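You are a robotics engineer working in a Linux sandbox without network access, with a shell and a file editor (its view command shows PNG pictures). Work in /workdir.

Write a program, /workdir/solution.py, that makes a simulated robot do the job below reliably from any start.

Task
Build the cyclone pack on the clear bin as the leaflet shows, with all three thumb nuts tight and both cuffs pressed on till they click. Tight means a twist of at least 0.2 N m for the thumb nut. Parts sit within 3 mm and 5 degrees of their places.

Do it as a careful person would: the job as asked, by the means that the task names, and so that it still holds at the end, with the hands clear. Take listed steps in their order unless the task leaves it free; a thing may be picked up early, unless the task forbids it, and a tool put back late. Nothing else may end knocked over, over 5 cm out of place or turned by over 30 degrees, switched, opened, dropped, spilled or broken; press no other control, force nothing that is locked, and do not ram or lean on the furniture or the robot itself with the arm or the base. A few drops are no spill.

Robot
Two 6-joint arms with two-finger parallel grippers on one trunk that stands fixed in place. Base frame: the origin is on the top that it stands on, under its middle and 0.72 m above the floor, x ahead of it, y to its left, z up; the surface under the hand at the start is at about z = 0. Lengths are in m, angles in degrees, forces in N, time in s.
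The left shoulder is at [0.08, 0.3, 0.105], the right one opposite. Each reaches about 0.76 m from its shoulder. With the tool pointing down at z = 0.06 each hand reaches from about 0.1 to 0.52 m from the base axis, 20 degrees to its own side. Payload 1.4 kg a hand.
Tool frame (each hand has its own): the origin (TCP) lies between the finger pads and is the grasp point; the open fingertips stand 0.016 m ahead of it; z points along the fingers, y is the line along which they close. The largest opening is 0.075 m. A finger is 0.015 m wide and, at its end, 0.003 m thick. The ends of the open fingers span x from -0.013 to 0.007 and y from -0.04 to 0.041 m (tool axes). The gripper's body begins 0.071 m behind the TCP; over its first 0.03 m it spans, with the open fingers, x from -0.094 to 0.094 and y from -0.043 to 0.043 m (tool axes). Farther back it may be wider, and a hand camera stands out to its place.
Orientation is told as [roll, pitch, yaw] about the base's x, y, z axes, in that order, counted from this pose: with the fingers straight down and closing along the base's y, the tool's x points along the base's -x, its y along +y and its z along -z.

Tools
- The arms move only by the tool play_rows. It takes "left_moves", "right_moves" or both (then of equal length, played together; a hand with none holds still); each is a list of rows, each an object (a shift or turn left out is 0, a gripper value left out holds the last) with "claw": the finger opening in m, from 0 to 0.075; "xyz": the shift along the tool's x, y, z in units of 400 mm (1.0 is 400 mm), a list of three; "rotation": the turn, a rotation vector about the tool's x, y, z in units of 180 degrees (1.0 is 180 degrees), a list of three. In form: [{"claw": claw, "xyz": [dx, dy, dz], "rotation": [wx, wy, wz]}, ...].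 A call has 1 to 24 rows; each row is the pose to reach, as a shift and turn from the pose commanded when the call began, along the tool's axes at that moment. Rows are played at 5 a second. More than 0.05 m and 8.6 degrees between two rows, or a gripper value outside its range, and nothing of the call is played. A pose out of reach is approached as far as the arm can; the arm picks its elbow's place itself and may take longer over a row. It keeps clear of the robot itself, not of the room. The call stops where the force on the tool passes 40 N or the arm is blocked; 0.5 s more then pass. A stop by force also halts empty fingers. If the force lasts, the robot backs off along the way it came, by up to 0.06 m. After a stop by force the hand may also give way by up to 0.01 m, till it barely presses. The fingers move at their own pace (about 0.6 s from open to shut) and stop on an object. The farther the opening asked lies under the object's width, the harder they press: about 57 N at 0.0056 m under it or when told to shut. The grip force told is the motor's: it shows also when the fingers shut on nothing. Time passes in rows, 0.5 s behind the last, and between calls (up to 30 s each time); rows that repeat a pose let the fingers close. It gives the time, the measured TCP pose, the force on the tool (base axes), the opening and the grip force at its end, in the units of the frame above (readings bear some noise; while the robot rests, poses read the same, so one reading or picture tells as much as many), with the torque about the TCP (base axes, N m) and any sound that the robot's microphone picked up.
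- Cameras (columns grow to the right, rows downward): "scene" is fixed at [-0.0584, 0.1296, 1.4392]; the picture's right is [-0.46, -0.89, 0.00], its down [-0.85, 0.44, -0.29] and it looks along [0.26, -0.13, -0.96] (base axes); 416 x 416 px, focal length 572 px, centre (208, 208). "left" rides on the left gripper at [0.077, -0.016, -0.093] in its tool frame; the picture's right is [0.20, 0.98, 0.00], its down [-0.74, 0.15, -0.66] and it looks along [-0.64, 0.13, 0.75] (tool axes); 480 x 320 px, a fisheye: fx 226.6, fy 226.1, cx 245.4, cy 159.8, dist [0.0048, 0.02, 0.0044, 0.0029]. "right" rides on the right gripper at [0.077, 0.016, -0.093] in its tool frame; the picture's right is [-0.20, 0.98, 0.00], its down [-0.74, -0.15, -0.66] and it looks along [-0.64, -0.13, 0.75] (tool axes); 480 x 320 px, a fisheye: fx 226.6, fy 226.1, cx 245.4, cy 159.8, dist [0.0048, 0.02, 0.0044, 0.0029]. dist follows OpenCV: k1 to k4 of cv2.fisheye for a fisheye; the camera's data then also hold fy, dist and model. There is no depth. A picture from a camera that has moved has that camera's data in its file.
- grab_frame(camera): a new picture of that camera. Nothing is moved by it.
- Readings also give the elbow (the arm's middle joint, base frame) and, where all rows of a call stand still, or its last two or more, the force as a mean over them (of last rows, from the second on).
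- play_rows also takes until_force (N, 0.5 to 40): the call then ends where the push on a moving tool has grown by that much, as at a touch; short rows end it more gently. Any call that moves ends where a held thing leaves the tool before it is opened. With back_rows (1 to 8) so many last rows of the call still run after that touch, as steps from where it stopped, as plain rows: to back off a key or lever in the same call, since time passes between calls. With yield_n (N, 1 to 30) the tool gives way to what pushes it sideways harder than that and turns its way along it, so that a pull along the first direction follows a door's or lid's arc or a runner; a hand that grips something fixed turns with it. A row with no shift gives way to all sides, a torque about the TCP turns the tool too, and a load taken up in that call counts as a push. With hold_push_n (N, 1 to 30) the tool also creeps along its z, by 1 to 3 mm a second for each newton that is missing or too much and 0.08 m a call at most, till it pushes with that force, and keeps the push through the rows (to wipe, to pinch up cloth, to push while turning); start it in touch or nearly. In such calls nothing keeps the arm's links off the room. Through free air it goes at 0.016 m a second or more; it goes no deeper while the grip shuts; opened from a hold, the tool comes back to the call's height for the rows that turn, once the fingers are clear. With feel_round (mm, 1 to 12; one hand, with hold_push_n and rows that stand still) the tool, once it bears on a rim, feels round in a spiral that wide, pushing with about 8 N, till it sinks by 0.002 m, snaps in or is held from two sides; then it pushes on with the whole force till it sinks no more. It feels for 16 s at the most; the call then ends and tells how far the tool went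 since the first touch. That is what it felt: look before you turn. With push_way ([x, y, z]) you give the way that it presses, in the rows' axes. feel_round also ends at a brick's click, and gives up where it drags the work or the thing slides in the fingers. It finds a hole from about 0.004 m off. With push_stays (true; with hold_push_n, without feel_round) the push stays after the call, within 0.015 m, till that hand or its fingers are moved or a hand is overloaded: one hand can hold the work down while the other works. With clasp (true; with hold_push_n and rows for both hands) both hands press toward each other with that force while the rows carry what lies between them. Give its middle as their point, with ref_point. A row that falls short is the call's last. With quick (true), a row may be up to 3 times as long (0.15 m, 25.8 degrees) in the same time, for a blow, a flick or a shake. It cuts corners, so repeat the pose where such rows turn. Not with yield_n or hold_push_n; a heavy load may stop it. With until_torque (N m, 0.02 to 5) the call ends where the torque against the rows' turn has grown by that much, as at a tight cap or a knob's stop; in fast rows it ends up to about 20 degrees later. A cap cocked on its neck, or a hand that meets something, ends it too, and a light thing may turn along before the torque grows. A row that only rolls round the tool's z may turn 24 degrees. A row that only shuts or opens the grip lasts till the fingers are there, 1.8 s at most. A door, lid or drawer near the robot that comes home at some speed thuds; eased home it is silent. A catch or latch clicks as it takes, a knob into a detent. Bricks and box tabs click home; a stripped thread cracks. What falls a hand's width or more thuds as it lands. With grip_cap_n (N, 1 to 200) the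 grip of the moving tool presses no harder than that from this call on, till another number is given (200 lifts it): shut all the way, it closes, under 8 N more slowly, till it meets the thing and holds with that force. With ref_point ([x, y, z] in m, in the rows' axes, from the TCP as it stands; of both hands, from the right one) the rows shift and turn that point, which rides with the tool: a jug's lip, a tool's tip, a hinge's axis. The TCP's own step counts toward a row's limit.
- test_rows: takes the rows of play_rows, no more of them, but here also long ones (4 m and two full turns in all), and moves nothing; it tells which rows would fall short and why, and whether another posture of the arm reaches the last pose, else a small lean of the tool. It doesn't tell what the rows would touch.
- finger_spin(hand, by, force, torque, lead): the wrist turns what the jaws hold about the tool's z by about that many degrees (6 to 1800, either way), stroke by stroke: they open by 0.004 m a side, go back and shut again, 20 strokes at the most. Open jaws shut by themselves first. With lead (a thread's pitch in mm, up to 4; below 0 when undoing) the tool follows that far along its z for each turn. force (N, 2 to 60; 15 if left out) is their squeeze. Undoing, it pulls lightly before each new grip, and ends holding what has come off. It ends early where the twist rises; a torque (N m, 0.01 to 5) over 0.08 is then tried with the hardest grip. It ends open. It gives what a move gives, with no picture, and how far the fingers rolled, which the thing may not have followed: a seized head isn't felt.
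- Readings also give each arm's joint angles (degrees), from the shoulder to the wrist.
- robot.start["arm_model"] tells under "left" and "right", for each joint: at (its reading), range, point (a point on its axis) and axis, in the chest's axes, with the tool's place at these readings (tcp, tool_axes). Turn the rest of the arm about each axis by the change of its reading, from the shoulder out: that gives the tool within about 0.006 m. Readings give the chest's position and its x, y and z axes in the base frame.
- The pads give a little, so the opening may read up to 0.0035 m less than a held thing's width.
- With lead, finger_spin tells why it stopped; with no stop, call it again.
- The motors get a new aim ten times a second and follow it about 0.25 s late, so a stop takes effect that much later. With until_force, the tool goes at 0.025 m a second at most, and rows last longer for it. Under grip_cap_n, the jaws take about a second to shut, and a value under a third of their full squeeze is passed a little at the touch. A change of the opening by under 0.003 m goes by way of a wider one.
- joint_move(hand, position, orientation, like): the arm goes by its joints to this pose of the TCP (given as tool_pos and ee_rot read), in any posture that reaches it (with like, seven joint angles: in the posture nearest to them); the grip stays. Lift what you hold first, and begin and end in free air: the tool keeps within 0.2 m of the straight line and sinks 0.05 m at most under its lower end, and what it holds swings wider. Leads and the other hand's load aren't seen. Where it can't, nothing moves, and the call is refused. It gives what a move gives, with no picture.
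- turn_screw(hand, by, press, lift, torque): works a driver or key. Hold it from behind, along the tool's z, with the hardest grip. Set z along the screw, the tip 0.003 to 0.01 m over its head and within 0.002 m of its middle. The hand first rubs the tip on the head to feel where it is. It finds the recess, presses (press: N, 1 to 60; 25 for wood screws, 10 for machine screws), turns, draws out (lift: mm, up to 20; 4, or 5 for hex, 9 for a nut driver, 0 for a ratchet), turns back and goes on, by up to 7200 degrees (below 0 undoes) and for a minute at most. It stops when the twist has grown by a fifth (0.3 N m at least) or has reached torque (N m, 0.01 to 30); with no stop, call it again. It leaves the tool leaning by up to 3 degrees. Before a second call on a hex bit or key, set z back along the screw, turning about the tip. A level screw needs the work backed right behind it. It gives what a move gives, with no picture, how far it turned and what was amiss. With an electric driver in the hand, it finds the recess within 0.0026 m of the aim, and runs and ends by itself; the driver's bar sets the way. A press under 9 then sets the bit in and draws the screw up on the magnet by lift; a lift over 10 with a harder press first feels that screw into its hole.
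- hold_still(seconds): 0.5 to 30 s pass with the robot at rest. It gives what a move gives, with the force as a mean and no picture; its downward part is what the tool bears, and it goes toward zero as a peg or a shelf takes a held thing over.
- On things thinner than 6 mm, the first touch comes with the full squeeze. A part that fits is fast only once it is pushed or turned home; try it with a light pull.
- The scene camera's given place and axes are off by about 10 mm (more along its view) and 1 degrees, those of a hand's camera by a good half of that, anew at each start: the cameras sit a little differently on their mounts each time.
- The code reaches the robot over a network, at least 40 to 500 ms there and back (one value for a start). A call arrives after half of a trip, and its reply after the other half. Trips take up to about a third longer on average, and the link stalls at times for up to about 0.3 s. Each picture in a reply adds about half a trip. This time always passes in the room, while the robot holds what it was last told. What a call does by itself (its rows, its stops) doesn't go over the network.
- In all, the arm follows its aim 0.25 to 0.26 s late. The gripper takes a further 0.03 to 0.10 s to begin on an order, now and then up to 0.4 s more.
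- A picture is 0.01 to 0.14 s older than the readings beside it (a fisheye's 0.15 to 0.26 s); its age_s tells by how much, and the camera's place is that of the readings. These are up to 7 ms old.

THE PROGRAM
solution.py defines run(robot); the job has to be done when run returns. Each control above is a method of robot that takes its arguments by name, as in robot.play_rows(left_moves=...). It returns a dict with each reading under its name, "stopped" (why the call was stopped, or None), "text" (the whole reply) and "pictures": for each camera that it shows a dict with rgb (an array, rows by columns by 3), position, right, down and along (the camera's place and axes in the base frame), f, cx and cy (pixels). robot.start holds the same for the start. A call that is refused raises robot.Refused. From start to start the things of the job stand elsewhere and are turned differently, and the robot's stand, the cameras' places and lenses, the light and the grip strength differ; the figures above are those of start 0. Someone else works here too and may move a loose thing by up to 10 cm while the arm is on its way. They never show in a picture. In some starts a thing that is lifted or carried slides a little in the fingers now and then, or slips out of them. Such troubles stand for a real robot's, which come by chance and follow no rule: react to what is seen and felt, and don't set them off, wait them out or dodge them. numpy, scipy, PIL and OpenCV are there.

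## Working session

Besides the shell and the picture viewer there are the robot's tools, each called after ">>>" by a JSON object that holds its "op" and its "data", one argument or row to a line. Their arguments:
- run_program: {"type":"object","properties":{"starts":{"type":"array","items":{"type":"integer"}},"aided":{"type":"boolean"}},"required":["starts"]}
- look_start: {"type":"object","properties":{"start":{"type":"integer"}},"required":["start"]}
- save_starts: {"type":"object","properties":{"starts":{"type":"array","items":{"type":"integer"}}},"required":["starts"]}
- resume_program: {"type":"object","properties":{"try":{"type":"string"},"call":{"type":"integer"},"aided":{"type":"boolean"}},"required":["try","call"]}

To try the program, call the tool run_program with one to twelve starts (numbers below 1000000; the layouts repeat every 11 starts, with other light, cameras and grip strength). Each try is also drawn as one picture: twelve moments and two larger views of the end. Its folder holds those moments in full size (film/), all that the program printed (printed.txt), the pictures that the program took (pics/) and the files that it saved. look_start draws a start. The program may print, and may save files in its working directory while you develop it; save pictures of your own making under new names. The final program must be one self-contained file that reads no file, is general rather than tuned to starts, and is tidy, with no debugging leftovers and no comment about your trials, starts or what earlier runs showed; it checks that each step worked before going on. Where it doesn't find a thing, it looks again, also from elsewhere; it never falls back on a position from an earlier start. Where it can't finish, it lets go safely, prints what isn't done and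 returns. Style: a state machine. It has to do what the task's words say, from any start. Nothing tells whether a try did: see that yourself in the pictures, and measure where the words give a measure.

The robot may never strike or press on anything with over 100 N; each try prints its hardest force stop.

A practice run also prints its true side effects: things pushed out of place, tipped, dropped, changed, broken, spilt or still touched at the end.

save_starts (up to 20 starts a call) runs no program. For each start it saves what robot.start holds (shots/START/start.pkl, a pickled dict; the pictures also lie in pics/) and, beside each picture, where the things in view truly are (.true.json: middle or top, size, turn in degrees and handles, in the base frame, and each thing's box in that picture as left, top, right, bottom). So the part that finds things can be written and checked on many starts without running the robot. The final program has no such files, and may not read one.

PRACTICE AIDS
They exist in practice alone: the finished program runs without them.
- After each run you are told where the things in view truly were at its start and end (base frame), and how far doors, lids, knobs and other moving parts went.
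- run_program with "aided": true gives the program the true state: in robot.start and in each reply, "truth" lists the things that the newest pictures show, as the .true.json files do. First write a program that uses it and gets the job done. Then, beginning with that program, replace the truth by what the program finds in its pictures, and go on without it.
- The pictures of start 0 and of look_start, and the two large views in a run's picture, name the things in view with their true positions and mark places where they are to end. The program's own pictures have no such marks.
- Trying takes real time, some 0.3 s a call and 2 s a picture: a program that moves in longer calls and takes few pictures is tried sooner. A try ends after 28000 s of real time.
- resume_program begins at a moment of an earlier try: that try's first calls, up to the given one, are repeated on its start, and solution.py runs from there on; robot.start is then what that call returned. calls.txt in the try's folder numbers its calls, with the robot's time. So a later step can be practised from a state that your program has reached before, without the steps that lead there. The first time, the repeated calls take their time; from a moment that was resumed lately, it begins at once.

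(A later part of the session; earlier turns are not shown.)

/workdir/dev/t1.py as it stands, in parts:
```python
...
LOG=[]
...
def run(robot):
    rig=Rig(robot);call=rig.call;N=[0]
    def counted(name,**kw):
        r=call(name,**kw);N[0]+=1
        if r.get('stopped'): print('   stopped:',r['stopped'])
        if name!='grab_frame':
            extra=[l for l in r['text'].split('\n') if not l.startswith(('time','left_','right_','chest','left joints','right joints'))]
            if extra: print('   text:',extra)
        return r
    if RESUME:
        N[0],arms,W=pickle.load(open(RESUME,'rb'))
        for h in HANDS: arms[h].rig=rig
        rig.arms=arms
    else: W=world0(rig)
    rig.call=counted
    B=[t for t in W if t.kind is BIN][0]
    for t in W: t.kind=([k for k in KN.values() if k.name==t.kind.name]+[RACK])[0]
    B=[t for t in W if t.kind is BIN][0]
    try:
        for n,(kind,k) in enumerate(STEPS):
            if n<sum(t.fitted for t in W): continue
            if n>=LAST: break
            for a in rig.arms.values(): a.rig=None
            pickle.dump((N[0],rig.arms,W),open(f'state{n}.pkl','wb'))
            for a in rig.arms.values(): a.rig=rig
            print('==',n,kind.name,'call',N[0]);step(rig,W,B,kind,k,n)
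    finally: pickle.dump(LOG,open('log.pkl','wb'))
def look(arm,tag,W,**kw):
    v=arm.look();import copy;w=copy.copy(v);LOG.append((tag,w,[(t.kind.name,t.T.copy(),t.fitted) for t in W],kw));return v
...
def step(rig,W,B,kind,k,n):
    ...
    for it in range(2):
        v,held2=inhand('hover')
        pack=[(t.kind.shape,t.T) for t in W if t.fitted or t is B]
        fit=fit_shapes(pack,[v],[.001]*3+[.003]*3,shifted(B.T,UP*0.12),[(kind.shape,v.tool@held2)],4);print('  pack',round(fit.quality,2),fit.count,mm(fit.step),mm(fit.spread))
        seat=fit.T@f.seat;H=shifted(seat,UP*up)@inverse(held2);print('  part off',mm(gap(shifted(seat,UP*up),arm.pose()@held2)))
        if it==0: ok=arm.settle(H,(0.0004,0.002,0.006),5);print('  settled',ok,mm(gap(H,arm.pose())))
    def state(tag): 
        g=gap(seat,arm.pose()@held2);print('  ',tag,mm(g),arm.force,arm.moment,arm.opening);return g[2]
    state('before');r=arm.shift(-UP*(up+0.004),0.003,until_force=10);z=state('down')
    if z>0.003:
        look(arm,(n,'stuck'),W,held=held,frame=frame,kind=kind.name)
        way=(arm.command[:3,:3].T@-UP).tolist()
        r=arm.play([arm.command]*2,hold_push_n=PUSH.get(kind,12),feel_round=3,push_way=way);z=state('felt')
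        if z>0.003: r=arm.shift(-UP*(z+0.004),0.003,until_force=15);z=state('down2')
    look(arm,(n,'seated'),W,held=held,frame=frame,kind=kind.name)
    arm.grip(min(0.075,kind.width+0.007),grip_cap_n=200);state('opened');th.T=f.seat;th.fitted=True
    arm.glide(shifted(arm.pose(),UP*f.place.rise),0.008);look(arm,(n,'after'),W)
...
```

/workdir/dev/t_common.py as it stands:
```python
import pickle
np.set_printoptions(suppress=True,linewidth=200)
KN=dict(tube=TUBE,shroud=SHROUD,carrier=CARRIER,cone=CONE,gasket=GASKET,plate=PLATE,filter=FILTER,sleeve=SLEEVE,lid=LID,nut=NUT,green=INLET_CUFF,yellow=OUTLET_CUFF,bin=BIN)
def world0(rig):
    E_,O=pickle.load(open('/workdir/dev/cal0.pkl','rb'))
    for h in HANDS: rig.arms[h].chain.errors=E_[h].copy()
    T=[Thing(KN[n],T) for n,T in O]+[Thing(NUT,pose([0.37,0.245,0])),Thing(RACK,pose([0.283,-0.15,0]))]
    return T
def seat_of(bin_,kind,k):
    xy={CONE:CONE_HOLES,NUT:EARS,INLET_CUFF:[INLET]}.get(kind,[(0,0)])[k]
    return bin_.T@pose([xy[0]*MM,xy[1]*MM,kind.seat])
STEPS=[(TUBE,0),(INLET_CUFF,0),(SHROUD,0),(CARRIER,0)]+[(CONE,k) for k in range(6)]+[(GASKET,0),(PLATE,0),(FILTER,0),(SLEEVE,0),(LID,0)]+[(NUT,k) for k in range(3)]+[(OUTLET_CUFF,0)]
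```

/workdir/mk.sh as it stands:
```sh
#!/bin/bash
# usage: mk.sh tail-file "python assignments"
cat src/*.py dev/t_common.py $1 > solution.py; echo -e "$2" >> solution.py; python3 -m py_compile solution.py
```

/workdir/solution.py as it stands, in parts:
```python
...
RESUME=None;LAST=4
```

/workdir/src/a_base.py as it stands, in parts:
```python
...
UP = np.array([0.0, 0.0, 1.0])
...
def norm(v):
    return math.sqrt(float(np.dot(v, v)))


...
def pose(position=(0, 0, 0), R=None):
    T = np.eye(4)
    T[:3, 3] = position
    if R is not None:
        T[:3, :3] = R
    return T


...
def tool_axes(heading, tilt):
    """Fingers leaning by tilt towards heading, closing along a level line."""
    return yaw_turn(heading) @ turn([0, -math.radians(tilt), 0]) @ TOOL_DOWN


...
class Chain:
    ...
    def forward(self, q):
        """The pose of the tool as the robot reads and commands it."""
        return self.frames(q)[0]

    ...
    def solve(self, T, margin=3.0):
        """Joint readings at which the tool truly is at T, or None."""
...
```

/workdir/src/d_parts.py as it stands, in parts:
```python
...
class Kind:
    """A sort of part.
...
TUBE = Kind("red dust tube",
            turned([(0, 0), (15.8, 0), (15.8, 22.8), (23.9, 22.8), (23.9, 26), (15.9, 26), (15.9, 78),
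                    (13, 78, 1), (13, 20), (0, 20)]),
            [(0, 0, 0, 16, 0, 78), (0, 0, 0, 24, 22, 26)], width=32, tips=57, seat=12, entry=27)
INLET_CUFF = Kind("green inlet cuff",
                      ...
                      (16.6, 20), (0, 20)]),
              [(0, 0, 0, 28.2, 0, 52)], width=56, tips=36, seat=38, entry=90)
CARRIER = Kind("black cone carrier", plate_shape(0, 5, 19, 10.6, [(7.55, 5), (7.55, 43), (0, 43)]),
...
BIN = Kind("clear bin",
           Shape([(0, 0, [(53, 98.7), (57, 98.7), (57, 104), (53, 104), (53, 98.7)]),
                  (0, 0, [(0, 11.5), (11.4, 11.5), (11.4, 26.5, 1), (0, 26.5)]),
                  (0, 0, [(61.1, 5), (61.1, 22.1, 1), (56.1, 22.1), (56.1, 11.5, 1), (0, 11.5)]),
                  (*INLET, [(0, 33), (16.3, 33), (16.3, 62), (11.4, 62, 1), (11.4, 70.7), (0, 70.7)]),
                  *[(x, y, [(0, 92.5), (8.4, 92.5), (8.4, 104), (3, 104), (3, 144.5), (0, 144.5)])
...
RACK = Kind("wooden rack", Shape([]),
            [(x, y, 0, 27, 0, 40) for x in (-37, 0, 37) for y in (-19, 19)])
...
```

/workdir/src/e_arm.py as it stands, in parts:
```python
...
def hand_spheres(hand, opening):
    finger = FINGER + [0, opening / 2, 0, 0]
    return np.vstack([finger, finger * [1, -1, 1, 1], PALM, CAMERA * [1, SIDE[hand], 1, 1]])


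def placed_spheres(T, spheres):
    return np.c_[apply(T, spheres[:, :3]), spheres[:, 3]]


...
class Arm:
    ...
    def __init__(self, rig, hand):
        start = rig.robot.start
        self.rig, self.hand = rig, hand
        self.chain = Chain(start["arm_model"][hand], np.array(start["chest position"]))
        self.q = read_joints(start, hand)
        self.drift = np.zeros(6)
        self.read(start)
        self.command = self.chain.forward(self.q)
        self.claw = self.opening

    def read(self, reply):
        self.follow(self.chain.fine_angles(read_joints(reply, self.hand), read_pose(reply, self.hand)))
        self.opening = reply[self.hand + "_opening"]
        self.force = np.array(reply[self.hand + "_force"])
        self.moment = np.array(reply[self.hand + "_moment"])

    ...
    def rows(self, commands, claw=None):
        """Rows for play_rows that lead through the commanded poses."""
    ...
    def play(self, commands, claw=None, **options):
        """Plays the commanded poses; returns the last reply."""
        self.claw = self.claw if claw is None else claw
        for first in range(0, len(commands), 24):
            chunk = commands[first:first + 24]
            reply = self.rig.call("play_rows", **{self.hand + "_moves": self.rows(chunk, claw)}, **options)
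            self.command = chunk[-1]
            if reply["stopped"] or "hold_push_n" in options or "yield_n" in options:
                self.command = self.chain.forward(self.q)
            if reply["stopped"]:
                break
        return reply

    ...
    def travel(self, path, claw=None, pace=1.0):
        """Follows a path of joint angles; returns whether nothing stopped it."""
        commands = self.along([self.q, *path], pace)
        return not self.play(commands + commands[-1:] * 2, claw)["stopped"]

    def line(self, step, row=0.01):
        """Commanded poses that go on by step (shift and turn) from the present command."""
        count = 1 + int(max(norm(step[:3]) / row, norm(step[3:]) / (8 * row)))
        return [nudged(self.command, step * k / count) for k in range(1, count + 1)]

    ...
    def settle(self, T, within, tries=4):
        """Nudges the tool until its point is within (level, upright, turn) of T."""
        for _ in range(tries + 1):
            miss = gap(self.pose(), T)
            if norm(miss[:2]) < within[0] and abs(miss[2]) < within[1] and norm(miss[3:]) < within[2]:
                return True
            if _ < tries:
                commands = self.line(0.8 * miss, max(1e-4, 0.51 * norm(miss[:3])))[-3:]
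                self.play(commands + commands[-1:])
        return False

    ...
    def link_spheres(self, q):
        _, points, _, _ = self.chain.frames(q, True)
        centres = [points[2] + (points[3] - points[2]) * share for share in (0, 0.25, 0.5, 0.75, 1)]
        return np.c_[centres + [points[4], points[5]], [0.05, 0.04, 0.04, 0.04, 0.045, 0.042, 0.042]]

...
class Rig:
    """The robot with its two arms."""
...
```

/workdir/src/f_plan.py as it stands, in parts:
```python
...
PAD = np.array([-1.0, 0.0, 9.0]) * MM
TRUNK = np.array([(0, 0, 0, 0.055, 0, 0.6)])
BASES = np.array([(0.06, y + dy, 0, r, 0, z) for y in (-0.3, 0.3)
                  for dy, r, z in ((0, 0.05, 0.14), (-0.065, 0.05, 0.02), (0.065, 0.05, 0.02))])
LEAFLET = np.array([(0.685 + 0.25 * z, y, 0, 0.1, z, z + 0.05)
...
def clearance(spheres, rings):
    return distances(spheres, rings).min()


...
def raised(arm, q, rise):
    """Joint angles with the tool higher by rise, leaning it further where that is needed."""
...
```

>>> {"op": "run_program", "data": {
  "starts": [0],
  "aided": true
}}

```text
start 0: the program crashed; ended at 0 s after 0 calls; force stops 0; side effects: none; picture: runs/008_start0/film.png
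truly, at the start (base frame, m): red dust tube middle [0.243, 0.09, 0.039], turned -56.0 degrees; mesh shroud middle [0.147, 0.116, 0.026], turned 93.0 degrees; black cone carrier middle [0.256, 0.241, 0.022], turned -174.0 degrees; purple cone middle [0.373, -0.118, 0.022], turned 17.0 degrees; purple cone middle [0.137, -0.222, 0.022], turned 64.0 degrees; purple cone middle [0.243, -0.34, 0.022], turned 123.0 degrees; purple cone middle [0.189, -0.209, 0.022], turned 9.0 degrees; purple cone middle [0.237, -0.285, 0.022], turned 178.0 degrees; purple cone middle [0.487, -0.354, 0.022], turned -19.0 degrees; orange gasket middle [0.476, 0.255, 0.008], turned -90.0 degrees; grey vortex plate middle [0.416, -0.245, 0.018], turned -90.0 degrees; white pleated filter middle [0.15, -0.078, 0.016], turned 153.0 degrees; blue foam sleeve middle [0.131, 0.013, 0.016], turned 73.0 degrees; purple filter lid middle [0.571, -0.216, 0.03], turned 86.0 degrees; thumb nut middle [0.334, 0.092, 0.008], turned 107.0 degrees; thumb nut middle [0.53, -0.003, 0.008], turned -124.0 degrees
truly, at the end (base frame, m): red dust tube middle [0.243, 0.09, 0.039], turned -56.0 degrees; mesh shroud middle [0.147, 0.116, 0.026], turned 93.0 degrees; black cone carrier middle [0.256, 0.241, 0.022], turned -174.0 degrees; purple cone middle [0.373, -0.118, 0.022], turned 17.0 degrees; purple cone middle [0.137, -0.222, 0.022], turned 64.0 degrees; purple cone middle [0.243, -0.34, 0.022], turned 123.0 degrees; purple cone middle [0.189, -0.209, 0.022], turned 9.0 degrees; purple cone middle [0.237, -0.285, 0.022], turned 178.0 degrees; purple cone middle [0.487, -0.354, 0.022], turned -19.0 degrees; orange gasket middle [0.476, 0.255, 0.008], turned -90.0 degrees; grey vortex plate middle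 [0.416, -0.245, 0.018], turned -90.0 degrees; white pleated filter middle [0.15, -0.078, 0.016], turned 153.0 degrees; blue foam sleeve middle [0.131, 0.013, 0.016], turned 73.0 degrees; purple filter lid middle [0.571, -0.216, 0.03], turned 86.0 degrees; thumb nut middle [0.334, 0.092, 0.008], turned 107.0 degrees; thumb nut middle [0.53, -0.003, 0.008], turned -124.0 degrees
Traceback (most recent call last):
  File "solution.py", line 1179, in run
    pickle.dump((N[0],rig.arms,W),open(f'state{n}.pkl','wb'))
    ~~~~~~~~~~~^^^^^^^^^^^^^^^^^^^^^^^^^^^^^^^^^^^^^^^^^^^^^^
_pickle.PicklingError: Can't pickle <class '<run_path>.Arm'>: import of module '<run_path>' failed
```

```bash
cd /workdir; cat >> dev/t_common.py <<'E'
_G=globals().copy()
def dump(obj,path):
    G=dump.__globals__;ids={id(v):k for k,v in G.items() if isinstance(v,Kind) or (isinstance(v,type) and v.__module__==Kind.__module__)}
    class P(pickle.Pickler):
        def persistent_id(s,o):
            if id(o) in ids: return ids[id(o)]
            if type(o).__name__=='Robot': return '_robot'
            if callable(o) and getattr(o,'__name__','')=='counted': return '_none'
        def reducer_override(s,o):
            if isinstance(o,View): return (object.__new__,(View,),dict(o.__dict__,gradient=None))
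            if id(type(o)) in ids: return (object.__new__,(type(o),),o.__dict__)
            return NotImplemented
    with open(path,'wb') as f: P(f).dump(obj)
def load(path,robot=None):
    G=dump.__globals__
    class U(pickle.Unpickler):
        def persistent_load(s,k): return robot if k=='_robot' else None if k=='_none' else G[k]
    return U(open(path,'rb')).load()
E
python3 - <<'E'
s=open('/workdir/dev/t1.py').read()
s=s.replace("pickle.load(open(RESUME,'rb'))","load(RESUME)").replace("pickle.dump((N[0],rig.arms,W),open(f'state{n}.pkl','wb'))","dump((N[0],rig.arms,W),f'state{n}.pkl')").replace("pickle.dump(LOG,open('log.pkl','wb'))","dump(LOG,'log.pkl')")
s=s.replace("    for t in W: t.kind=([k for k in KN.values() if k.name==t.kind.name]+[RACK])[0]\n    B=[t for t in W if t.kind is BIN][0]\n","")
open('/workdir/dev/t1.py','w').write(s)
E
cat > dev/p3.py <<'E'
from dv import *
exec(open('/workdir/dev/t_common.py').read())
class R: start=pickle.load(open('shots/0/start.pkl','rb'))
rig=Rig(R);W=world0(rig)
for a in rig.arms.values(): a.rig=None
dump((rig.arms,W),'/tmp/x.pkl');a,W=load('/tmp/x.pkl');print(W[0].kind is TUBE,a['left'].pose())
E
python3 dev/p3.py; ./mk.sh dev/t1.py "RESUME=None;LAST=4"
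```

```text
True [[-0.99406313 -0.10805528  0.01274957  0.39636471]
 [-0.108162    0.99410111 -0.00799843  0.29756678]
 [-0.01181009 -0.00932996 -0.99988673  0.1191557 ]
 [ 0.          0.          0.          1.        ]]
```

>>> {"op": "run_program", "data": {
  "starts": [0],
  "aided": true
}}

```text
start 0: the program crashed; ended at 135 s after 91 calls; force stops 0; side effects: cy carrier is still touched; picture: runs/009_start0/film.png
truly, at the start (base frame, m): red dust tube middle [0.243, 0.09, 0.039], turned -56.0 degrees; mesh shroud middle [0.147, 0.116, 0.026], turned 93.0 degrees; black cone carrier middle [0.256, 0.241, 0.022], turned -174.0 degrees; purple cone middle [0.373, -0.118, 0.022], turned 17.0 degrees; purple cone middle [0.137, -0.222, 0.022], turned 64.0 degrees; purple cone middle [0.243, -0.34, 0.022], turned 123.0 degrees; purple cone middle [0.189, -0.209, 0.022], turned 9.0 degrees; purple cone middle [0.237, -0.285, 0.022], turned 178.0 degrees; purple cone middle [0.487, -0.354, 0.022], turned -19.0 degrees; orange gasket middle [0.476, 0.255, 0.008], turned -90.0 degrees; grey vortex plate middle [0.416, -0.245, 0.018], turned -90.0 degrees; white pleated filter middle [0.15, -0.078, 0.016], turned 153.0 degrees; blue foam sleeve middle [0.131, 0.013, 0.016], turned 73.0 degrees; purple filter lid middle [0.571, -0.216, 0.03], turned 86.0 degrees; thumb nut middle [0.334, 0.092, 0.008], turned 107.0 degrees; thumb nut middle [0.53, -0.003, 0.008], turned -124.0 degrees
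truly, at the end (base frame, m): red dust tube middle [0.37, -0.001, 0.053], turned -70.0 degrees; mesh shroud middle [0.37, 0.0, 0.066], turned 108.0 degrees; black cone carrier middle [0.367, 0.009, 0.316], turned 154.0 degrees; purple cone middle [0.373, -0.118, 0.022], turned 17.0 degrees; purple cone middle [0.137, -0.222, 0.022], turned 64.0 degrees; purple cone middle [0.243, -0.34, 0.022], turned 123.0 degrees; purple cone middle [0.189, -0.209, 0.022], turned 9.0 degrees; purple cone middle [0.237, -0.285, 0.022], turned 178.0 degrees; purple cone middle [0.487, -0.354, 0.022], turned -19.0 degrees; orange gasket middle [0.476, 0.255, 0.008], turned -90.0 degrees; grey vortex plate middle [0.416, -0.245, 0.018], turned -90.0 degrees; white pleated filter middle [0.15, -0.078, 0.016], turned 153.0 degrees; blue foam sleeve middle [0.131, 0.013, 0.016], turned 73.0 degrees; purple filter lid middle [0.571, -0.216, 0.03], turned 86.0 degrees; thumb nut middle [0.334, 0.092, 0.008], turned 107.0 degrees; thumb nut middle [0.53, -0.003, 0.008], turned -124.0 degrees
   text: ["left hand out of reach, approached as far as the arm can: row 1 (row 1: the arm would meet the robot's body; short by 0.004 m and 0.0 degrees)"]
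   text: ["left hand out of reach, approached as far as the arm can: row 1 (row 1: the arm would meet the robot's body; short by 0.004 m and 0.0 degrees)"]
   text: ["left hand out of reach, approached as far as the arm can: row 1 (row 1: the arm would meet the robot's body; short by 0.004 m and 0.0 degrees)"]
   text: ["left hand out of reach, approached as far as the arm can: row 1 (row 1: the arm would meet the robot's body; short by 0.004 m and 0.0 degrees)"]
 settled False [-0.15 -0.62  9.92 -0.32 -0.06 -0.4 ]
 grip 0.0148 56.9 [-0.66 -0.38  8.95 -0.27  0.01 -0.28]
  lifted 0.68 329 [-0.17 -0.33  0.31 -0.15 -0.39  0.1 ] [0.17 0.11 0.21 0.16 0.22 0.12]
   text: ['left hand out of reach, approached as far as the arm can: row 14 (row 14: joint 4 at its end (1 is at the shoulder); short by 0.01 m and 1.0 degrees)']
  hover 0.63 328 [-0.05 -0.19 -0.03 -0.34 -0.22  0.04] [0.17 0.11 0.21 0.16 0.23 0.13]
  pack 0.4 21 [ 0.11  1.11 -0.51 -0.01  0.02  0.04] [0.79 0.5  0.87 0.17 0.17 0.17]
  part off [  8.99  12.47 148.53 -15.17 -16.42   2.41]
Traceback (most recent call last):
  File "solution.py", line 1197, in run
    print('==',n,kind.name,'call',N[0]);step(rig,W,B,kind,k,n)
                                        ~~~~^^^^^^^^^^^^^^^^^^
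  File "solution.py", line 1234, in step
    if it==0: ok=arm.settle(H,(0.0004,0.002,0.006),5);print('  settled',ok,mm(gap(H,arm.pose())))
                 ~~~~~~~~~~^^^^^^^^^^^^^^^^^^^^^^^^^^
  File "solution.py", line 961, in settle
    self.play(commands + commands[-1:])
    ~~~~~~~~~^^^^^^^^^^^^^^^^^^^^^^^^^^
  File "solution.py", line 912, in play
    reply = self.rig.call("play_rows", **{self.hand + "_moves": self.rows(chunk, claw)}, **options)
  File "solution.py", line 1177, in counted
    r=call(name,**kw);N[0]+=1
  File "solution.py", line 990, in call
    reply = getattr(self.robot, name)(**arguments)
Refused: row 1 steps farther than a row can; nothing moved
```

```bash
cd /workdir; cut -c1-220 runs/009_start0/printed.txt | head -80
```

```text
== 0 red dust tube call 0
left tilt 20 330 315
 pre 0.73 143 [ 0.13 -0.15  0.12  0.    0.    0.  ] [0.23 0.11 0.23 0.   0.   0.  ]
 at [-0.18 -0.4   1.46 -0.23  0.08 -0.01]
 settled True [-0.05 -0.43 -0.38 -0.2   0.08 -0.07]
 grip 0.03 57.1 [ 0.45 -0.21 -0.4  -0.09 -0.09 -0.02]
  lifted 0.49 115 [-0.01 -0.21  0.67 -0.3  -0.16  0.  ] [0.38 0.15 0.25 0.2  0.33 0.  ]
  hover 0.38 117 [0.04 0.42 0.8  0.03 0.18 0.  ] [0.38 0.15 0.25 0.22 0.33 0.  ]
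  pack 0.41 433 [-0.26  0.08  0.5   0.01  0.03 -0.03] [0.15 0.12 0.18 0.08 0.11 0.11]
  part off [-0.27  3.14 -3.74  0.82  0.35  0.02]
  settled True [-0.28 -0.2   0.64 -0.22  0.21 -0.12]
  hover 0.4 112 [ 0.72 -0.35  0.85 -0.28  0.11  0.  ] [0.38 0.14 0.26 0.19 0.3  0.  ]
  pack 0.39 447 [-0.69 -0.86  0.82 -0.1   0.04 -0.03] [0.16 0.12 0.18 0.08 0.11 0.11]
  part off [-0.37 -0.68  0.39 -0.38  0.37 -0.11]
   before [-0.37 -0.68 20.39 -0.38  0.37 -0.11] [1.5 0.  0.3] [ 0.04 -0.01 -0.04] 0.0298
   down [ 0.09 -0.91  1.85 -0.69  0.09 -0.05] [ 0.9 -0.7  3. ] [ 0.11  0.   -0.02] 0.0298
   opened [ 0.02 -0.71  1.93 -0.87 -0.09 -0.04] [ 0.7 -1.3  0.7] [ 0.06 -0.01 -0.01] 0.0387
== 1 green inlet cuff call 24
right tilt 26 0 0
 pre 0.61 87 [-0.14 -0.25  0.26  0.    0.    0.  ] [0.26 0.09 0.24 0.   0.   0.  ]
 at [0.14 1.06 2.41 0.38 0.05 0.16]
 settled True [ 0.56  0.11 -0.08  0.04 -0.06 -0.05]
 grip 0.031 56.8 [ 0.57  0.07 -0.64 -0.07 -0.01 -0.02]
  lifted 0.56 62 [-0.38 -0.29  0.55  0.12 -0.03  0.  ] [0.3  0.11 0.18 0.26 0.46 0.  ]
  hover 0.55 63 [-0.27 -0.18  0.09  0.14 -0.17  0.  ] [0.31 0.1  0.18 0.25 0.43 0.  ]
  pack 0.39 461 [-0.18 -0.67  0.98 -0.07  0.01 -0.06] [0.31 0.18 0.22 0.1  0.13 0.11]
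  part off [-0.23  0.31  2.49  0.17 -0.46  0.19]
  settled False [ 0.07  0.42 -0.61  0.01  0.14 -0.1 ]
  hover 0.53 62 [-0.2  -0.64  0.5   0.14  0.09  0.  ] [0.31 0.1  0.19 0.25 0.45 0.  ]
  pack 0.38 445 [-0.23 -0.88  0.7  -0.1   0.   -0.09] [0.31 0.18 0.21 0.1  0.13 0.11]
  part off [ 0.01  0.17  0.08  0.04  0.41 -0.08]
   before [ 0.01  0.17 14.08  0.04  0.41 -0.08] [-1.7 -2.5 -1.5] [0.04 0.02 0.02] 0.031
   down [ 0.11  0.22  1.38  0.17  0.32 -0.07] [0.2 0.5 1.5] [-0.01  0.05  0.  ] 0.031
   opened [ 0.29  0.5   0.59  0.23  0.29 -0.07] [ 0.4 -0.1  0. ] [-0.02  0.01  0.03] 0.038
== 2 mesh shroud call 49
left tilt 20 300 315
 pre 0.45 168 [-0.21 -0.02 -0.11  0.    0.    0.  ] [0.17 0.19 0.24 0.   0.   0.  ]
 at [ 0.28  0.06  2.92 -0.26 -0.06 -0.03]
 settled True [ 0.05  0.35 -0.49 -0.16 -0.05 -0.01]
 grip 0.0544 56.7 [ 0.26  0.76 -1.31  0.12 -0.06  0.03]
  lifted 0.44 146 [ 0.65 -0.02 -0.12  0.   -0.14  0.  ] [0.27 0.12 0.21 0.22 0.28 0.  ]
  hover 0.52 146 [ 0.18 -0.33 -0.02 -0.13 -0.42  0.  ] [0.27 0.11 0.2  0.2  0.24 0.  ]
  pack 0.32 456 [ 0.11  0.17  1.54 -0.06  0.09 -0.01] [0.1  0.14 0.23 0.09 0.1  0.1 ]
  part off [-0.31 -0.42 -3.74  0.16  0.01 -0.04]
  settled False [ 0.33  0.84  0.94 -0.1  -0.06  0.03]
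  hover 0.53 146 [ 0.38 -0.18 -0.1  -0.01 -0.12  0.  ] [0.27 0.11 0.2  0.2  0.23 0.  ]
  pack 0.34 460 [ 0.48 -0.02  0.76 -0.03  0.1   0.02] [0.11 0.14 0.22 0.1  0.1  0.1 ]
  part off [0.18 1.08 1.65 0.16 0.05 0.  ]
   before [ 0.18  1.08 58.65  0.16  0.05  0.  ] [ 0.7 -0.9  0. ] [ 0.02  0.   -0.02] 0.0544
   down [ 1.02  0.2   0.93 -0.13 -0.15  0.15] [ 1.  -0.8  3.8] [0.08 0.08 0.01] 0.0544
   opened [ 0.81  0.42 -0.58  0.02  0.02  0.16] [ 0.5 -0.9  0.5] [ 0.03  0.02 -0.01] 0.0631
== 3 black cone carrier call 74
left tilt 20 195 315
 pre 0.64 369 [-0.64 -0.05  0.41  0.    0.   -0.03] [0.17 0.12 0.21 0.   0.   0.13]
   text: ["left hand out of reach, approached as far as the arm can: row 3 (row 3: the arm would meet the robot's body; short by 0.004 m and 0.0 degrees)"]
 at [-0.42 -0.55 10.39 -0.31 -0.03 -0.4 ]
   text: ["left hand out of reach, approached as far as the arm can: row 1 (row 1: the arm would meet the robot's body; short by 0.004 m and 0.0 degrees)"]
   text: ["left hand out of reach, approached as far as the arm can: row 1 (row 1: the arm would meet the robot's body; short by 0.004 m and 0.0 degrees)"]
   text: ["left hand out of reach, approached as far as the arm can: row 1 (row 1: the arm would meet the robot's body; short by 0.004 m and 0.0 degrees)"]
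   text: ["left hand out of reach, approached as far as the arm can: row 1 (row 1: the arm would meet the robot's body; short by 0.004 m and 0.0 degrees)"]
 settled False [-0.15 -0.62  9.92 -0.32 -0.06 -0.4 ]
 grip 0.0148 56.9 [-0.66 -0.38  8.95 -0.27  0.01 -0.28]
  lifted 0.68 329 [-0.17 -0.33  0.31 -0.15 -0.39  0.1 ] [0.17 0.11 0.21 0.16 0.22 0.12]
   text: ['left hand out of reach, approached as far as the arm can: row 14 (row 14: joint 4 at its end (1 is at the shoulder); short by 0.01 m and 1.0 degrees)']
  hover 0.63 328 [-0.05 -0.19 -0.03 -0.34 -0.22  0.04] [0.17 0.11 0.21 0.16 0.23 0.13]
  pack 0.4 21 [ 0.11  1.11 -0.51 -0.01  0.02  0.04] [0.79 0.5  0.87 0.17 0.17 0.17]
  part off [  8.99  12.47 148.53 -15.17 -16.42   2.41]
Traceback (most recent call last):
  File "solution.py", line 1197, in run
    print('==',n,kind.name,'call',N[0]);step(rig,W,B,kind,k,n)
                                        ~~~~^^^^^^^^^^^^^^^^^^
  File "solution.py", line 1234, in step
    if it==0: ok=arm.settle(H,(0.0004,0.002,0.006),5);print('  settled',ok,mm(gap(H,arm.pose())))
                 ~~~~~~~~~~^^^^^^^^^^^^^^^^^^^^^^^^^^
  File "solution.py", line 961, in settle
    self.play(commands + commands[-1:])
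```

View /workdir/runs/009_start0/film.png

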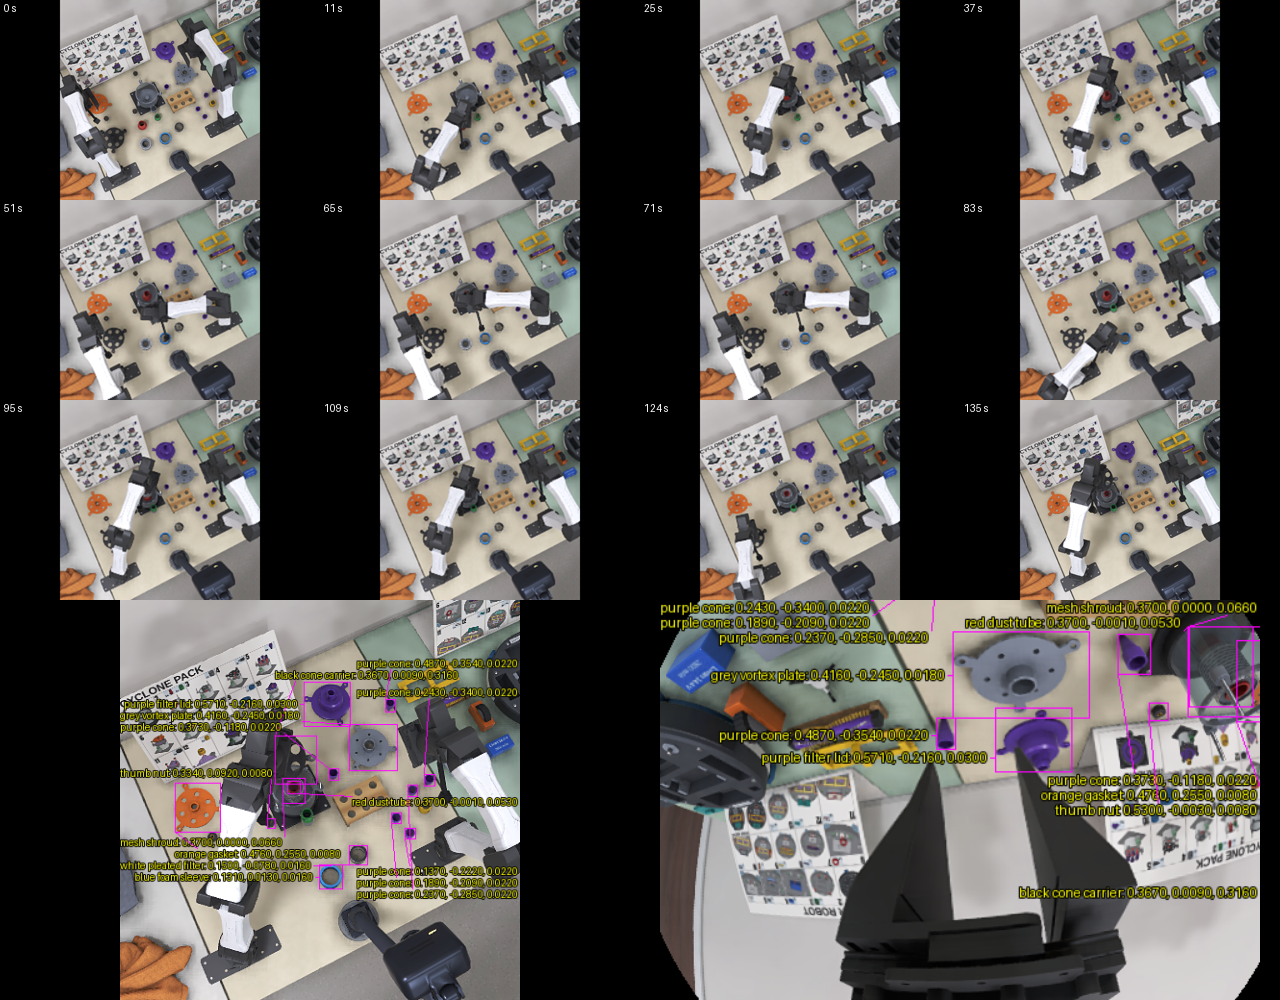

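```bash
cd /workdir; sed -n '72,78p' runs/009_start0/calls.txt | cut -c1-150; python3 - <<'E'
s=open('src/d_parts.py').read()
s=s.replace("seat=12, entry=27","seat=14, entry=27").replace("seat=38, entry=90","seat=40, entry=92")
open('src/d_parts.py','w').write(s)
s=open('src/f_plan.py').read()
s=s.replace("(0, 0, 0, 0.055, 0, 0.6)","(0, 0, 0, 0.06, 0, 0.6)").replace("((0, 0.05, 0.14),","((0, 0.07, 0.15),")
open('src/f_plan.py','w').write(s)
s=open('src/e_arm.py').read()
s=s.replace('''            if reply["stopped"] or "hold_push_n" in options or "yield_n" in options:
                self.command = self.chain.forward(self.q)
            if reply["stopped"]:
                break
''','''            self.stopped = bool(reply["stopped"]) or "out of reach" in reply["text"]
            if self.stopped or "hold_push_n" in options or "yield_n" in options:
                self.command = self.chain.forward(self.q)
            if self.stopped:
                break
''').replace('''        return not self.play(commands + commands[-1:] * 2, claw)["stopped"]''','''        self.play(commands + commands[-1:] * 2, claw)
        return not self.stopped''').replace("        self.claw = self.opening\n","        self.claw, self.stopped = self.opening, False\n")
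s=s.replace('''                commands = self.line(0.8 * miss, max(1e-4, 0.51 * norm(miss[:3])))[-3:]
''','''                commands = self.line(0.8 * miss, min(0.005, max(1e-4, 0.51 * norm(miss[:3]))))
''').replace("norm(step[3:]) / (8 * row)","norm(step[3:]) / max(0.01, min(0.13, 8 * row))")
open('src/e_arm.py','w').write(s)
s=open('dev/t1.py').read()
s=s.replace("        rig.arms=arms\n","        rig.arms=arms\n        for t in W:\n            if t.fitted: t.T[2,3]=t.kind.seat\n")
s=s.replace("-UP*(up+0.004),0.003,until_force=10","-UP*(up+0.008),0.003,until_force=8").replace("-UP*(z+0.004),0.003,until_force=15","-UP*(z+0.012),0.003,until_force=12")
s=s.replace("    look(arm,(n,'seated')","    if kind in PUSH:\n        for F in (10,20,30):\n            arm.play([arm.command]*8,hold_push_n=F,push_way=(arm.command[:3,:3].T@-UP).tolist());state('push')\n    look(arm,(n,'seated')")
open('dev/t1.py','w').write(s)
E
./mk.sh dev/t1.py "RESUME='/workdir/runs/009_start0/state3.pkl';LAST=15"
```

```text
72 110.7 s play_rows
73 113.3 s play_rows
74 113.7 s grab_frame
75 117.2 s play_rows
76 117.6 s grab_frame
77 119.3 s play_rows
78 120.6 s play_rows
```

>>> {"op": "resume_program", "data": {
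  "try": "009_start0",
  "call": 74,
  "aided": true
}}

```text
start 0: the program crashed; ended at 185 s after 48 calls; force stops 0; side effects: none; picture: runs/010_start0/film.png
truly, at the start (base frame, m): red dust tube middle [0.243, 0.09, 0.039], turned -56.0 degrees; mesh shroud middle [0.147, 0.116, 0.026], turned 93.0 degrees; black cone carrier middle [0.256, 0.241, 0.022], turned -174.0 degrees; purple cone middle [0.373, -0.118, 0.022], turned 17.0 degrees; purple cone middle [0.137, -0.222, 0.022], turned 64.0 degrees; purple cone middle [0.243, -0.34, 0.022], turned 123.0 degrees; purple cone middle [0.189, -0.209, 0.022], turned 9.0 degrees; purple cone middle [0.237, -0.285, 0.022], turned 178.0 degrees; purple cone middle [0.487, -0.354, 0.022], turned -19.0 degrees; orange gasket middle [0.476, 0.255, 0.008], turned -90.0 degrees; grey vortex plate middle [0.416, -0.245, 0.018], turned -90.0 degrees; white pleated filter middle [0.15, -0.078, 0.016], turned 153.0 degrees; blue foam sleeve middle [0.131, 0.013, 0.016], turned 73.0 degrees; purple filter lid middle [0.571, -0.216, 0.03], turned 86.0 degrees; thumb nut middle [0.334, 0.092, 0.008], turned 107.0 degrees; thumb nut middle [0.53, -0.003, 0.008], turned -124.0 degrees
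truly, at the end (base frame, m): mesh shroud middle [0.37, 0.0, 0.066], turned 108.0 degrees; black cone carrier middle [0.365, -0.009, 0.126], turned 150.0 degrees; purple cone middle [0.404, 0.02, 0.101], turned 32.0 degrees; purple cone middle [0.137, -0.222, 0.022], turned 64.0 degrees; purple cone middle [0.243, -0.34, 0.022], turned 123.0 degrees; purple cone middle [0.189, -0.209, 0.022], turned 9.0 degrees; purple cone middle [0.237, -0.285, 0.022], turned 178.0 degrees; purple cone middle [0.487, -0.354, 0.022], turned -19.0 degrees; orange gasket middle [0.476, 0.255, 0.008], turned -90.0 degrees; grey vortex plate middle [0.416, -0.245, 0.018], turned -90.0 degrees; white pleated filter middle [0.15, -0.078, 0.016], turned 153.0 degrees; blue foam sleeve middle [0.131, 0.013, 0.016], turned 73.0 degrees; purple filter lid middle [0.571, -0.216, 0.03], turned 86.0 degrees; thumb nut middle [0.334, 0.092, 0.008], turned 107.0 degrees; thumb nut middle [0.53, -0.003, 0.008], turned -124.0 degrees; thumb nut middle [0.366, 0.244, 0.008], turned -178.0 degrees
27 0.1  0.14 0.15]
  part off [-0.02  1.98 -1.74  0.1   0.42  0.27]
  settled False [ 0.11 -0.73 -1.2  -0.01 -0.07  0.06]
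  hover 0.58 287 [-0.23  0.03  0.37 -0.18 -0.24 -0.1 ] [0.17 0.12 0.16 0.15 0.2  0.18]
  pack 0.43 375 [-0.03  0.47  0.75  0.04  0.02  0.01] [0.17 0.1  0.27 0.1  0.14 0.14]
  part off [ 0.45 -1.01 -0.63 -0.07 -0.19  0.11]
   before [ 0.45 -1.01 45.37 -0.07 -0.19  0.11] [ 0.8  0.5 -0.3] [-0.03  0.02 -0.03] 0.0149
   down [ 0.42 -0.38  1.39 -0.71 -0.9   0.2 ] [ 2.2 -2.5  5.4] [0.29 0.22 0.01] 0.0149
   opened [ 0.64 -0.14  0.96 -0.61 -0.92  0.22] [-0.1 -0.3  1.9] [ 0.01  0.04 -0.03] 0.0216
== 4 purple cone call 98
right tilt 26 30 45
 pre 0.68 86 [-0.02 -0.08  0.19  0.    0.    0.  ] [0.27 0.14 0.25 0.   0.   0.  ]
 at [ 1.14 -0.89  2.17 -0.03 -0.42 -0.04]
 settled True [ 0.63 -0.25 -0.59 -0.13  0.    0.  ]
 grip 0.0237 57.0 [ 0.39 -0.02 -0.68 -0.04  0.07 -0.04]
  lifted 0.57 69 [-0.58 -0.04  0.37  0.04 -1.1   0.  ] [0.42 0.11 0.26 0.23 0.46 0.  ]
  hover 0.38 69 [-0.46 -0.22  0.46 -0.01 -0.91  0.  ] [0.45 0.12 0.27 0.28 0.53 0.  ]
  pack 0.41 354 [ 0.06  0.11  0.78  0.01 -0.07  0.09] [0.11 0.11 0.15 0.1  0.12 0.09]
  part off [ 0.68 -1.42 -2.27 -0.41  0.3  -0.05]
  settled True [ 0.07 -0.15 -0.9  -0.08  0.12 -0.08]
  hover 0.42 69 [-0.48 -0.38  0.41 -0.09 -0.62  0.  ] [0.44 0.12 0.28 0.27 0.5  0.  ]
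  pack 0.39 350 [-0.13  0.26  0.8   0.02 -0.07  0.12] [0.12 0.11 0.16 0.1  0.13 0.09]
  part off [ 0.16 -0.72 -0.98 -0.35  0.26 -0.11]
   before [ 0.16 -0.72 34.02 -0.35  0.26 -0.11] [2.2 1.4 0.7] [-0.03 -0.02  0.  ] 0.0237
   down [ 0.87 -0.22  0.06  0.33 -0.41 -0.16] [3.4 2.6 4.3] [-0.08  0.06 -0.02] 0.0237
   opened [ 0.2  -0.06 -1.14  0.3  -0.41 -0.09] [1.  0.3 1.6] [0.01 0.04 0.03] 0.0315
== 5 purple cone call 122
Traceback (most recent call last):
  File "solution.py", line 1201, in run
    print('==',n,kind.name,'call',N[0]);step(rig,W,B,kind,k,n)
                                        ~~~~^^^^^^^^^^^^^^^^^^
  File "solution.py", line 1212, in step
    rings=np.vstack([FIXTURES]+[t.bulk() for t in W if t is not th]);f=plan_transfers(arm,th,seat_of(B,kind,k),rings)[0]
                                                                       ~~~~~~~~~~~~~~~~~~~~~~~~~~~~~~~~~~~~~~~~~~~~~~^^^
IndexError: list index out of range
```

```bash
cd /workdir; cat > dev/t2.py <<'E'
def run(robot):
    rig=Rig(robot);world0(rig);arm=rig.arms['right'];rng=np.random.default_rng(0);out=[]
    arm.travel([arm.chain.solve(pose([0.27,-0.27,0.2],tool_axes(0,30)))])
    base=np.array([(0.06,-0.3,0,0.05,0,0.14)]);pole=np.array([(0,0,0,0.05,0,0.6)])
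    while len(out)<260:
        T=pose([rng.uniform(0.03,0.28),rng.uniform(-0.36,0.05),rng.uniform(0.015,0.07)],tool_axes(rng.uniform(-180,180),rng.uniform(-10,45)))
        q=arm.chain.solve(T)
        if q is None: continue
        S=np.vstack([placed_spheres(T,hand_spheres('right',0.075)),arm.link_spheres(q)[2:]]);c=min(clearance(S,base),clearance(S,pole))
        if not -0.005<c<0.04 and rng.random()>0.05*(c>0): continue
        u=raised(arm,q,0.07)
        if u is None: continue
        path=[arm.q+(u-arm.q)*k/10 for k in range(1,11)]+[q]
        r=robot.test_rows(right_moves=arm.rows([arm.chain.forward(p) for p in path]))
        if len(out)<3: print(r)
        out.append((T,q,r['text'],clearance(S,base),clearance(S,pole)))
    pickle.dump(out,open('out.pkl','wb'))
E
./mk.sh dev/t2.py ""
```

```text
(no output)
```

>>> {"op": "run_program", "data": {
  "starts": [0],
  "aided": true
}}

```text
start 0: the program ran to its end; ended at 42 s after 261 calls; force stops 0; side effects: none; picture: runs/011_start0/film.png
truly, at the start (base frame, m): red dust tube middle [0.243, 0.09, 0.039], turned -56.0 degrees; mesh shroud middle [0.147, 0.116, 0.026], turned 93.0 degrees; black cone carrier middle [0.256, 0.241, 0.022], turned -174.0 degrees; purple cone middle [0.373, -0.118, 0.022], turned 17.0 degrees; purple cone middle [0.137, -0.222, 0.022], turned 64.0 degrees; purple cone middle [0.243, -0.34, 0.022], turned 123.0 degrees; purple cone middle [0.189, -0.209, 0.022], turned 9.0 degrees; purple cone middle [0.237, -0.285, 0.022], turned 178.0 degrees; purple cone middle [0.487, -0.354, 0.022], turned -19.0 degrees; orange gasket middle [0.476, 0.255, 0.008], turned -90.0 degrees; grey vortex plate middle [0.416, -0.245, 0.018], turned -90.0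 degrees; white pleated filter middle [0.15, -0.078, 0.016], turned 153.0 degrees; blue foam sleeve middle [0.131, 0.013, 0.016], turned 73.0 degrees; purple filter lid middle [0.571, -0.216, 0.03], turned 86.0 degrees; thumb nut middle [0.334, 0.092, 0.008], turned 107.0 degrees; thumb nut middle [0.53, -0.003, 0.008], turned -124.0 degrees
truly, at the end (base frame, m): red dust tube middle [0.243, 0.09, 0.039], turned -56.0 degrees; mesh shroud middle [0.147, 0.116, 0.026], turned 93.0 degrees; black cone carrier middle [0.256, 0.241, 0.022], turned -174.0 degrees; purple cone middle [0.373, -0.118, 0.022], turned 17.0 degrees; purple cone middle [0.137, -0.222, 0.022], turned 64.0 degrees; purple cone middle [0.243, -0.34, 0.022], turned 123.0 degrees; purple cone middle [0.189, -0.209, 0.022], turned 9.0 degrees; purple cone middle [0.237, -0.285, 0.022], turned 178.0 degrees; purple cone middle [0.487, -0.354, 0.022], turned -19.0 degrees; orange gasket middle [0.476, 0.255, 0.008], turned -90.0 degrees; grey vortex plate middle [0.416, -0.245, 0.018], turned -90.0 degrees; white pleated filter middle [0.15, -0.078, 0.016], turned 153.0 degrees; blue foam sleeve middle [0.131, 0.013, 0.016], turned 73.0 degrees; purple filter lid middle [0.571, -0.216, 0.03], turned 86.0 degrees; thumb nut middle [0.334, 0.092, 0.008], turned 107.0 degrees; thumb nut middle [0.53, -0.003, 0.008], turned -124.0 degrees
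6, 0.026, 0.015], 'yaw': -124.0, 'tilt': 0, 'foot_top_z': [0.0, 0.015]}], 'pictures': {}}
{'stopped': None, 'text': 'every row is in reach', 'every row is in reach': '', 'truth': [{'name': 'red dust tube', 'centre': [0.243, 0.09, 0.039], 'size': [0.048, 0.048, 0.078], 'yaw': -56.0, 'tilt': 0, 'foot_top_z': [0.0, 0.078]}, {'name': 'mesh shroud', 'centre': [0.147, 0.116, 0.026], 'size': [0.056, 0.056, 0.052], 'yaw': 93.0, 'tilt': 0, 'foot_top_z': [0.0, 0.052]}, {'name': 'black cone carrier', 'centre': [0.256, 0.241, 0.022], 'size': [0.138, 0.135, 0.043], 'yaw': -174.0, 'tilt': 0, 'foot_top_z': [0.0, 0.043]}, {'name': 'purple cone', 'centre': [0.373, -0.118, 0.022], 'size': [0.026, 0.026, 0.044], 'yaw': 17.0, 'tilt': 0, 'foot_top_z': [0.0, 0.044]}, {'name': 'purple cone', 'centre': [0.137, -0.222, 0.022], 'size': [0.026, 0.026, 0.044], 'yaw': 64.0, 'tilt': 0, 'foot_top_z': [0.0, 0.044]}, {'name': 'purple cone', 'centre': [0.243, -0.34, 0.022], 'size': [0.026, 0.026, 0.044], 'yaw': 123.0, 'tilt': 0, 'foot_top_z': [0.0, 0.044]}, {'name': 'purple cone', 'centre': [0.189, -0.209, 0.022], 'size': [0.026, 0.026, 0.044], 'yaw': 9.0, 'tilt': 0, 'foot_top_z': [0.0, 0.044]}, {'name': 'purple cone', 'centre': [0.237, -0.285, 0.022], 'size': [0.026, 0.026, 0.044], 'yaw': 178.0, 'tilt': 0, 'foot_top_z': [0.0, 0.044]}, {'name': 'purple cone', 'centre': [0.487, -0.354, 0.022], 'size': [0.026, 0.026, 0.044], 'yaw': -19.0, 'tilt': 0, 'foot_top_z': [0.0, 0.044]}, {'name': 'orange gasket', 'centre': [0.476, 0.255, 0.008], 'size': [0.138, 0.135, 0.015], 'yaw': -90.0, 'tilt': 0, 'foot_top_z': [0.0, 0.015]}, {'name': 'grey vortex plate', 'centre': [0.416, -0.245, 0.018], 'size': [0.138, 0.135, 0.036], 'yaw': -90.0, 'tilt': 0, 'foot_top_z': [0.0, 0.036]}, {'name': 'white pleated filter', 'centre':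 [0.15, -0.078, 0.016], 'size': [0.045, 0.043, 0.032], 'yaw': 153.0, 'tilt': 0, 'foot_top_z': [0.0, 0.032]}, {'name': 'blue foam sleeve', 'centre': [0.131, 0.013, 0.016], 'size': [0.058, 0.055, 0.031], 'yaw': 73.0, 'tilt': 0, 'foot_top_z': [0.0, 0.031]}, {'name': 'purple filter lid', 'centre': [0.571, -0.216, 0.03], 'size': [0.138, 0.134, 0.06], 'yaw': 86.0, 'tilt': 0, 'foot_top_z': [0.0, 0.06]}, {'name': 'thumb nut', 'centre': [0.334, 0.092, 0.008], 'size': [0.026, 0.026, 0.015], 'yaw': 107.0, 'tilt': 0, 'foot_top_z': [0.0, 0.015]}, {'name': 'thumb nut', 'centre': [0.53, -0.003, 0.008], 'size': [0.026, 0.026, 0.015], 'yaw': -124.0, 'tilt': 0, 'foot_top_z': [0.0, 0.015]}], 'pictures': {}}
```

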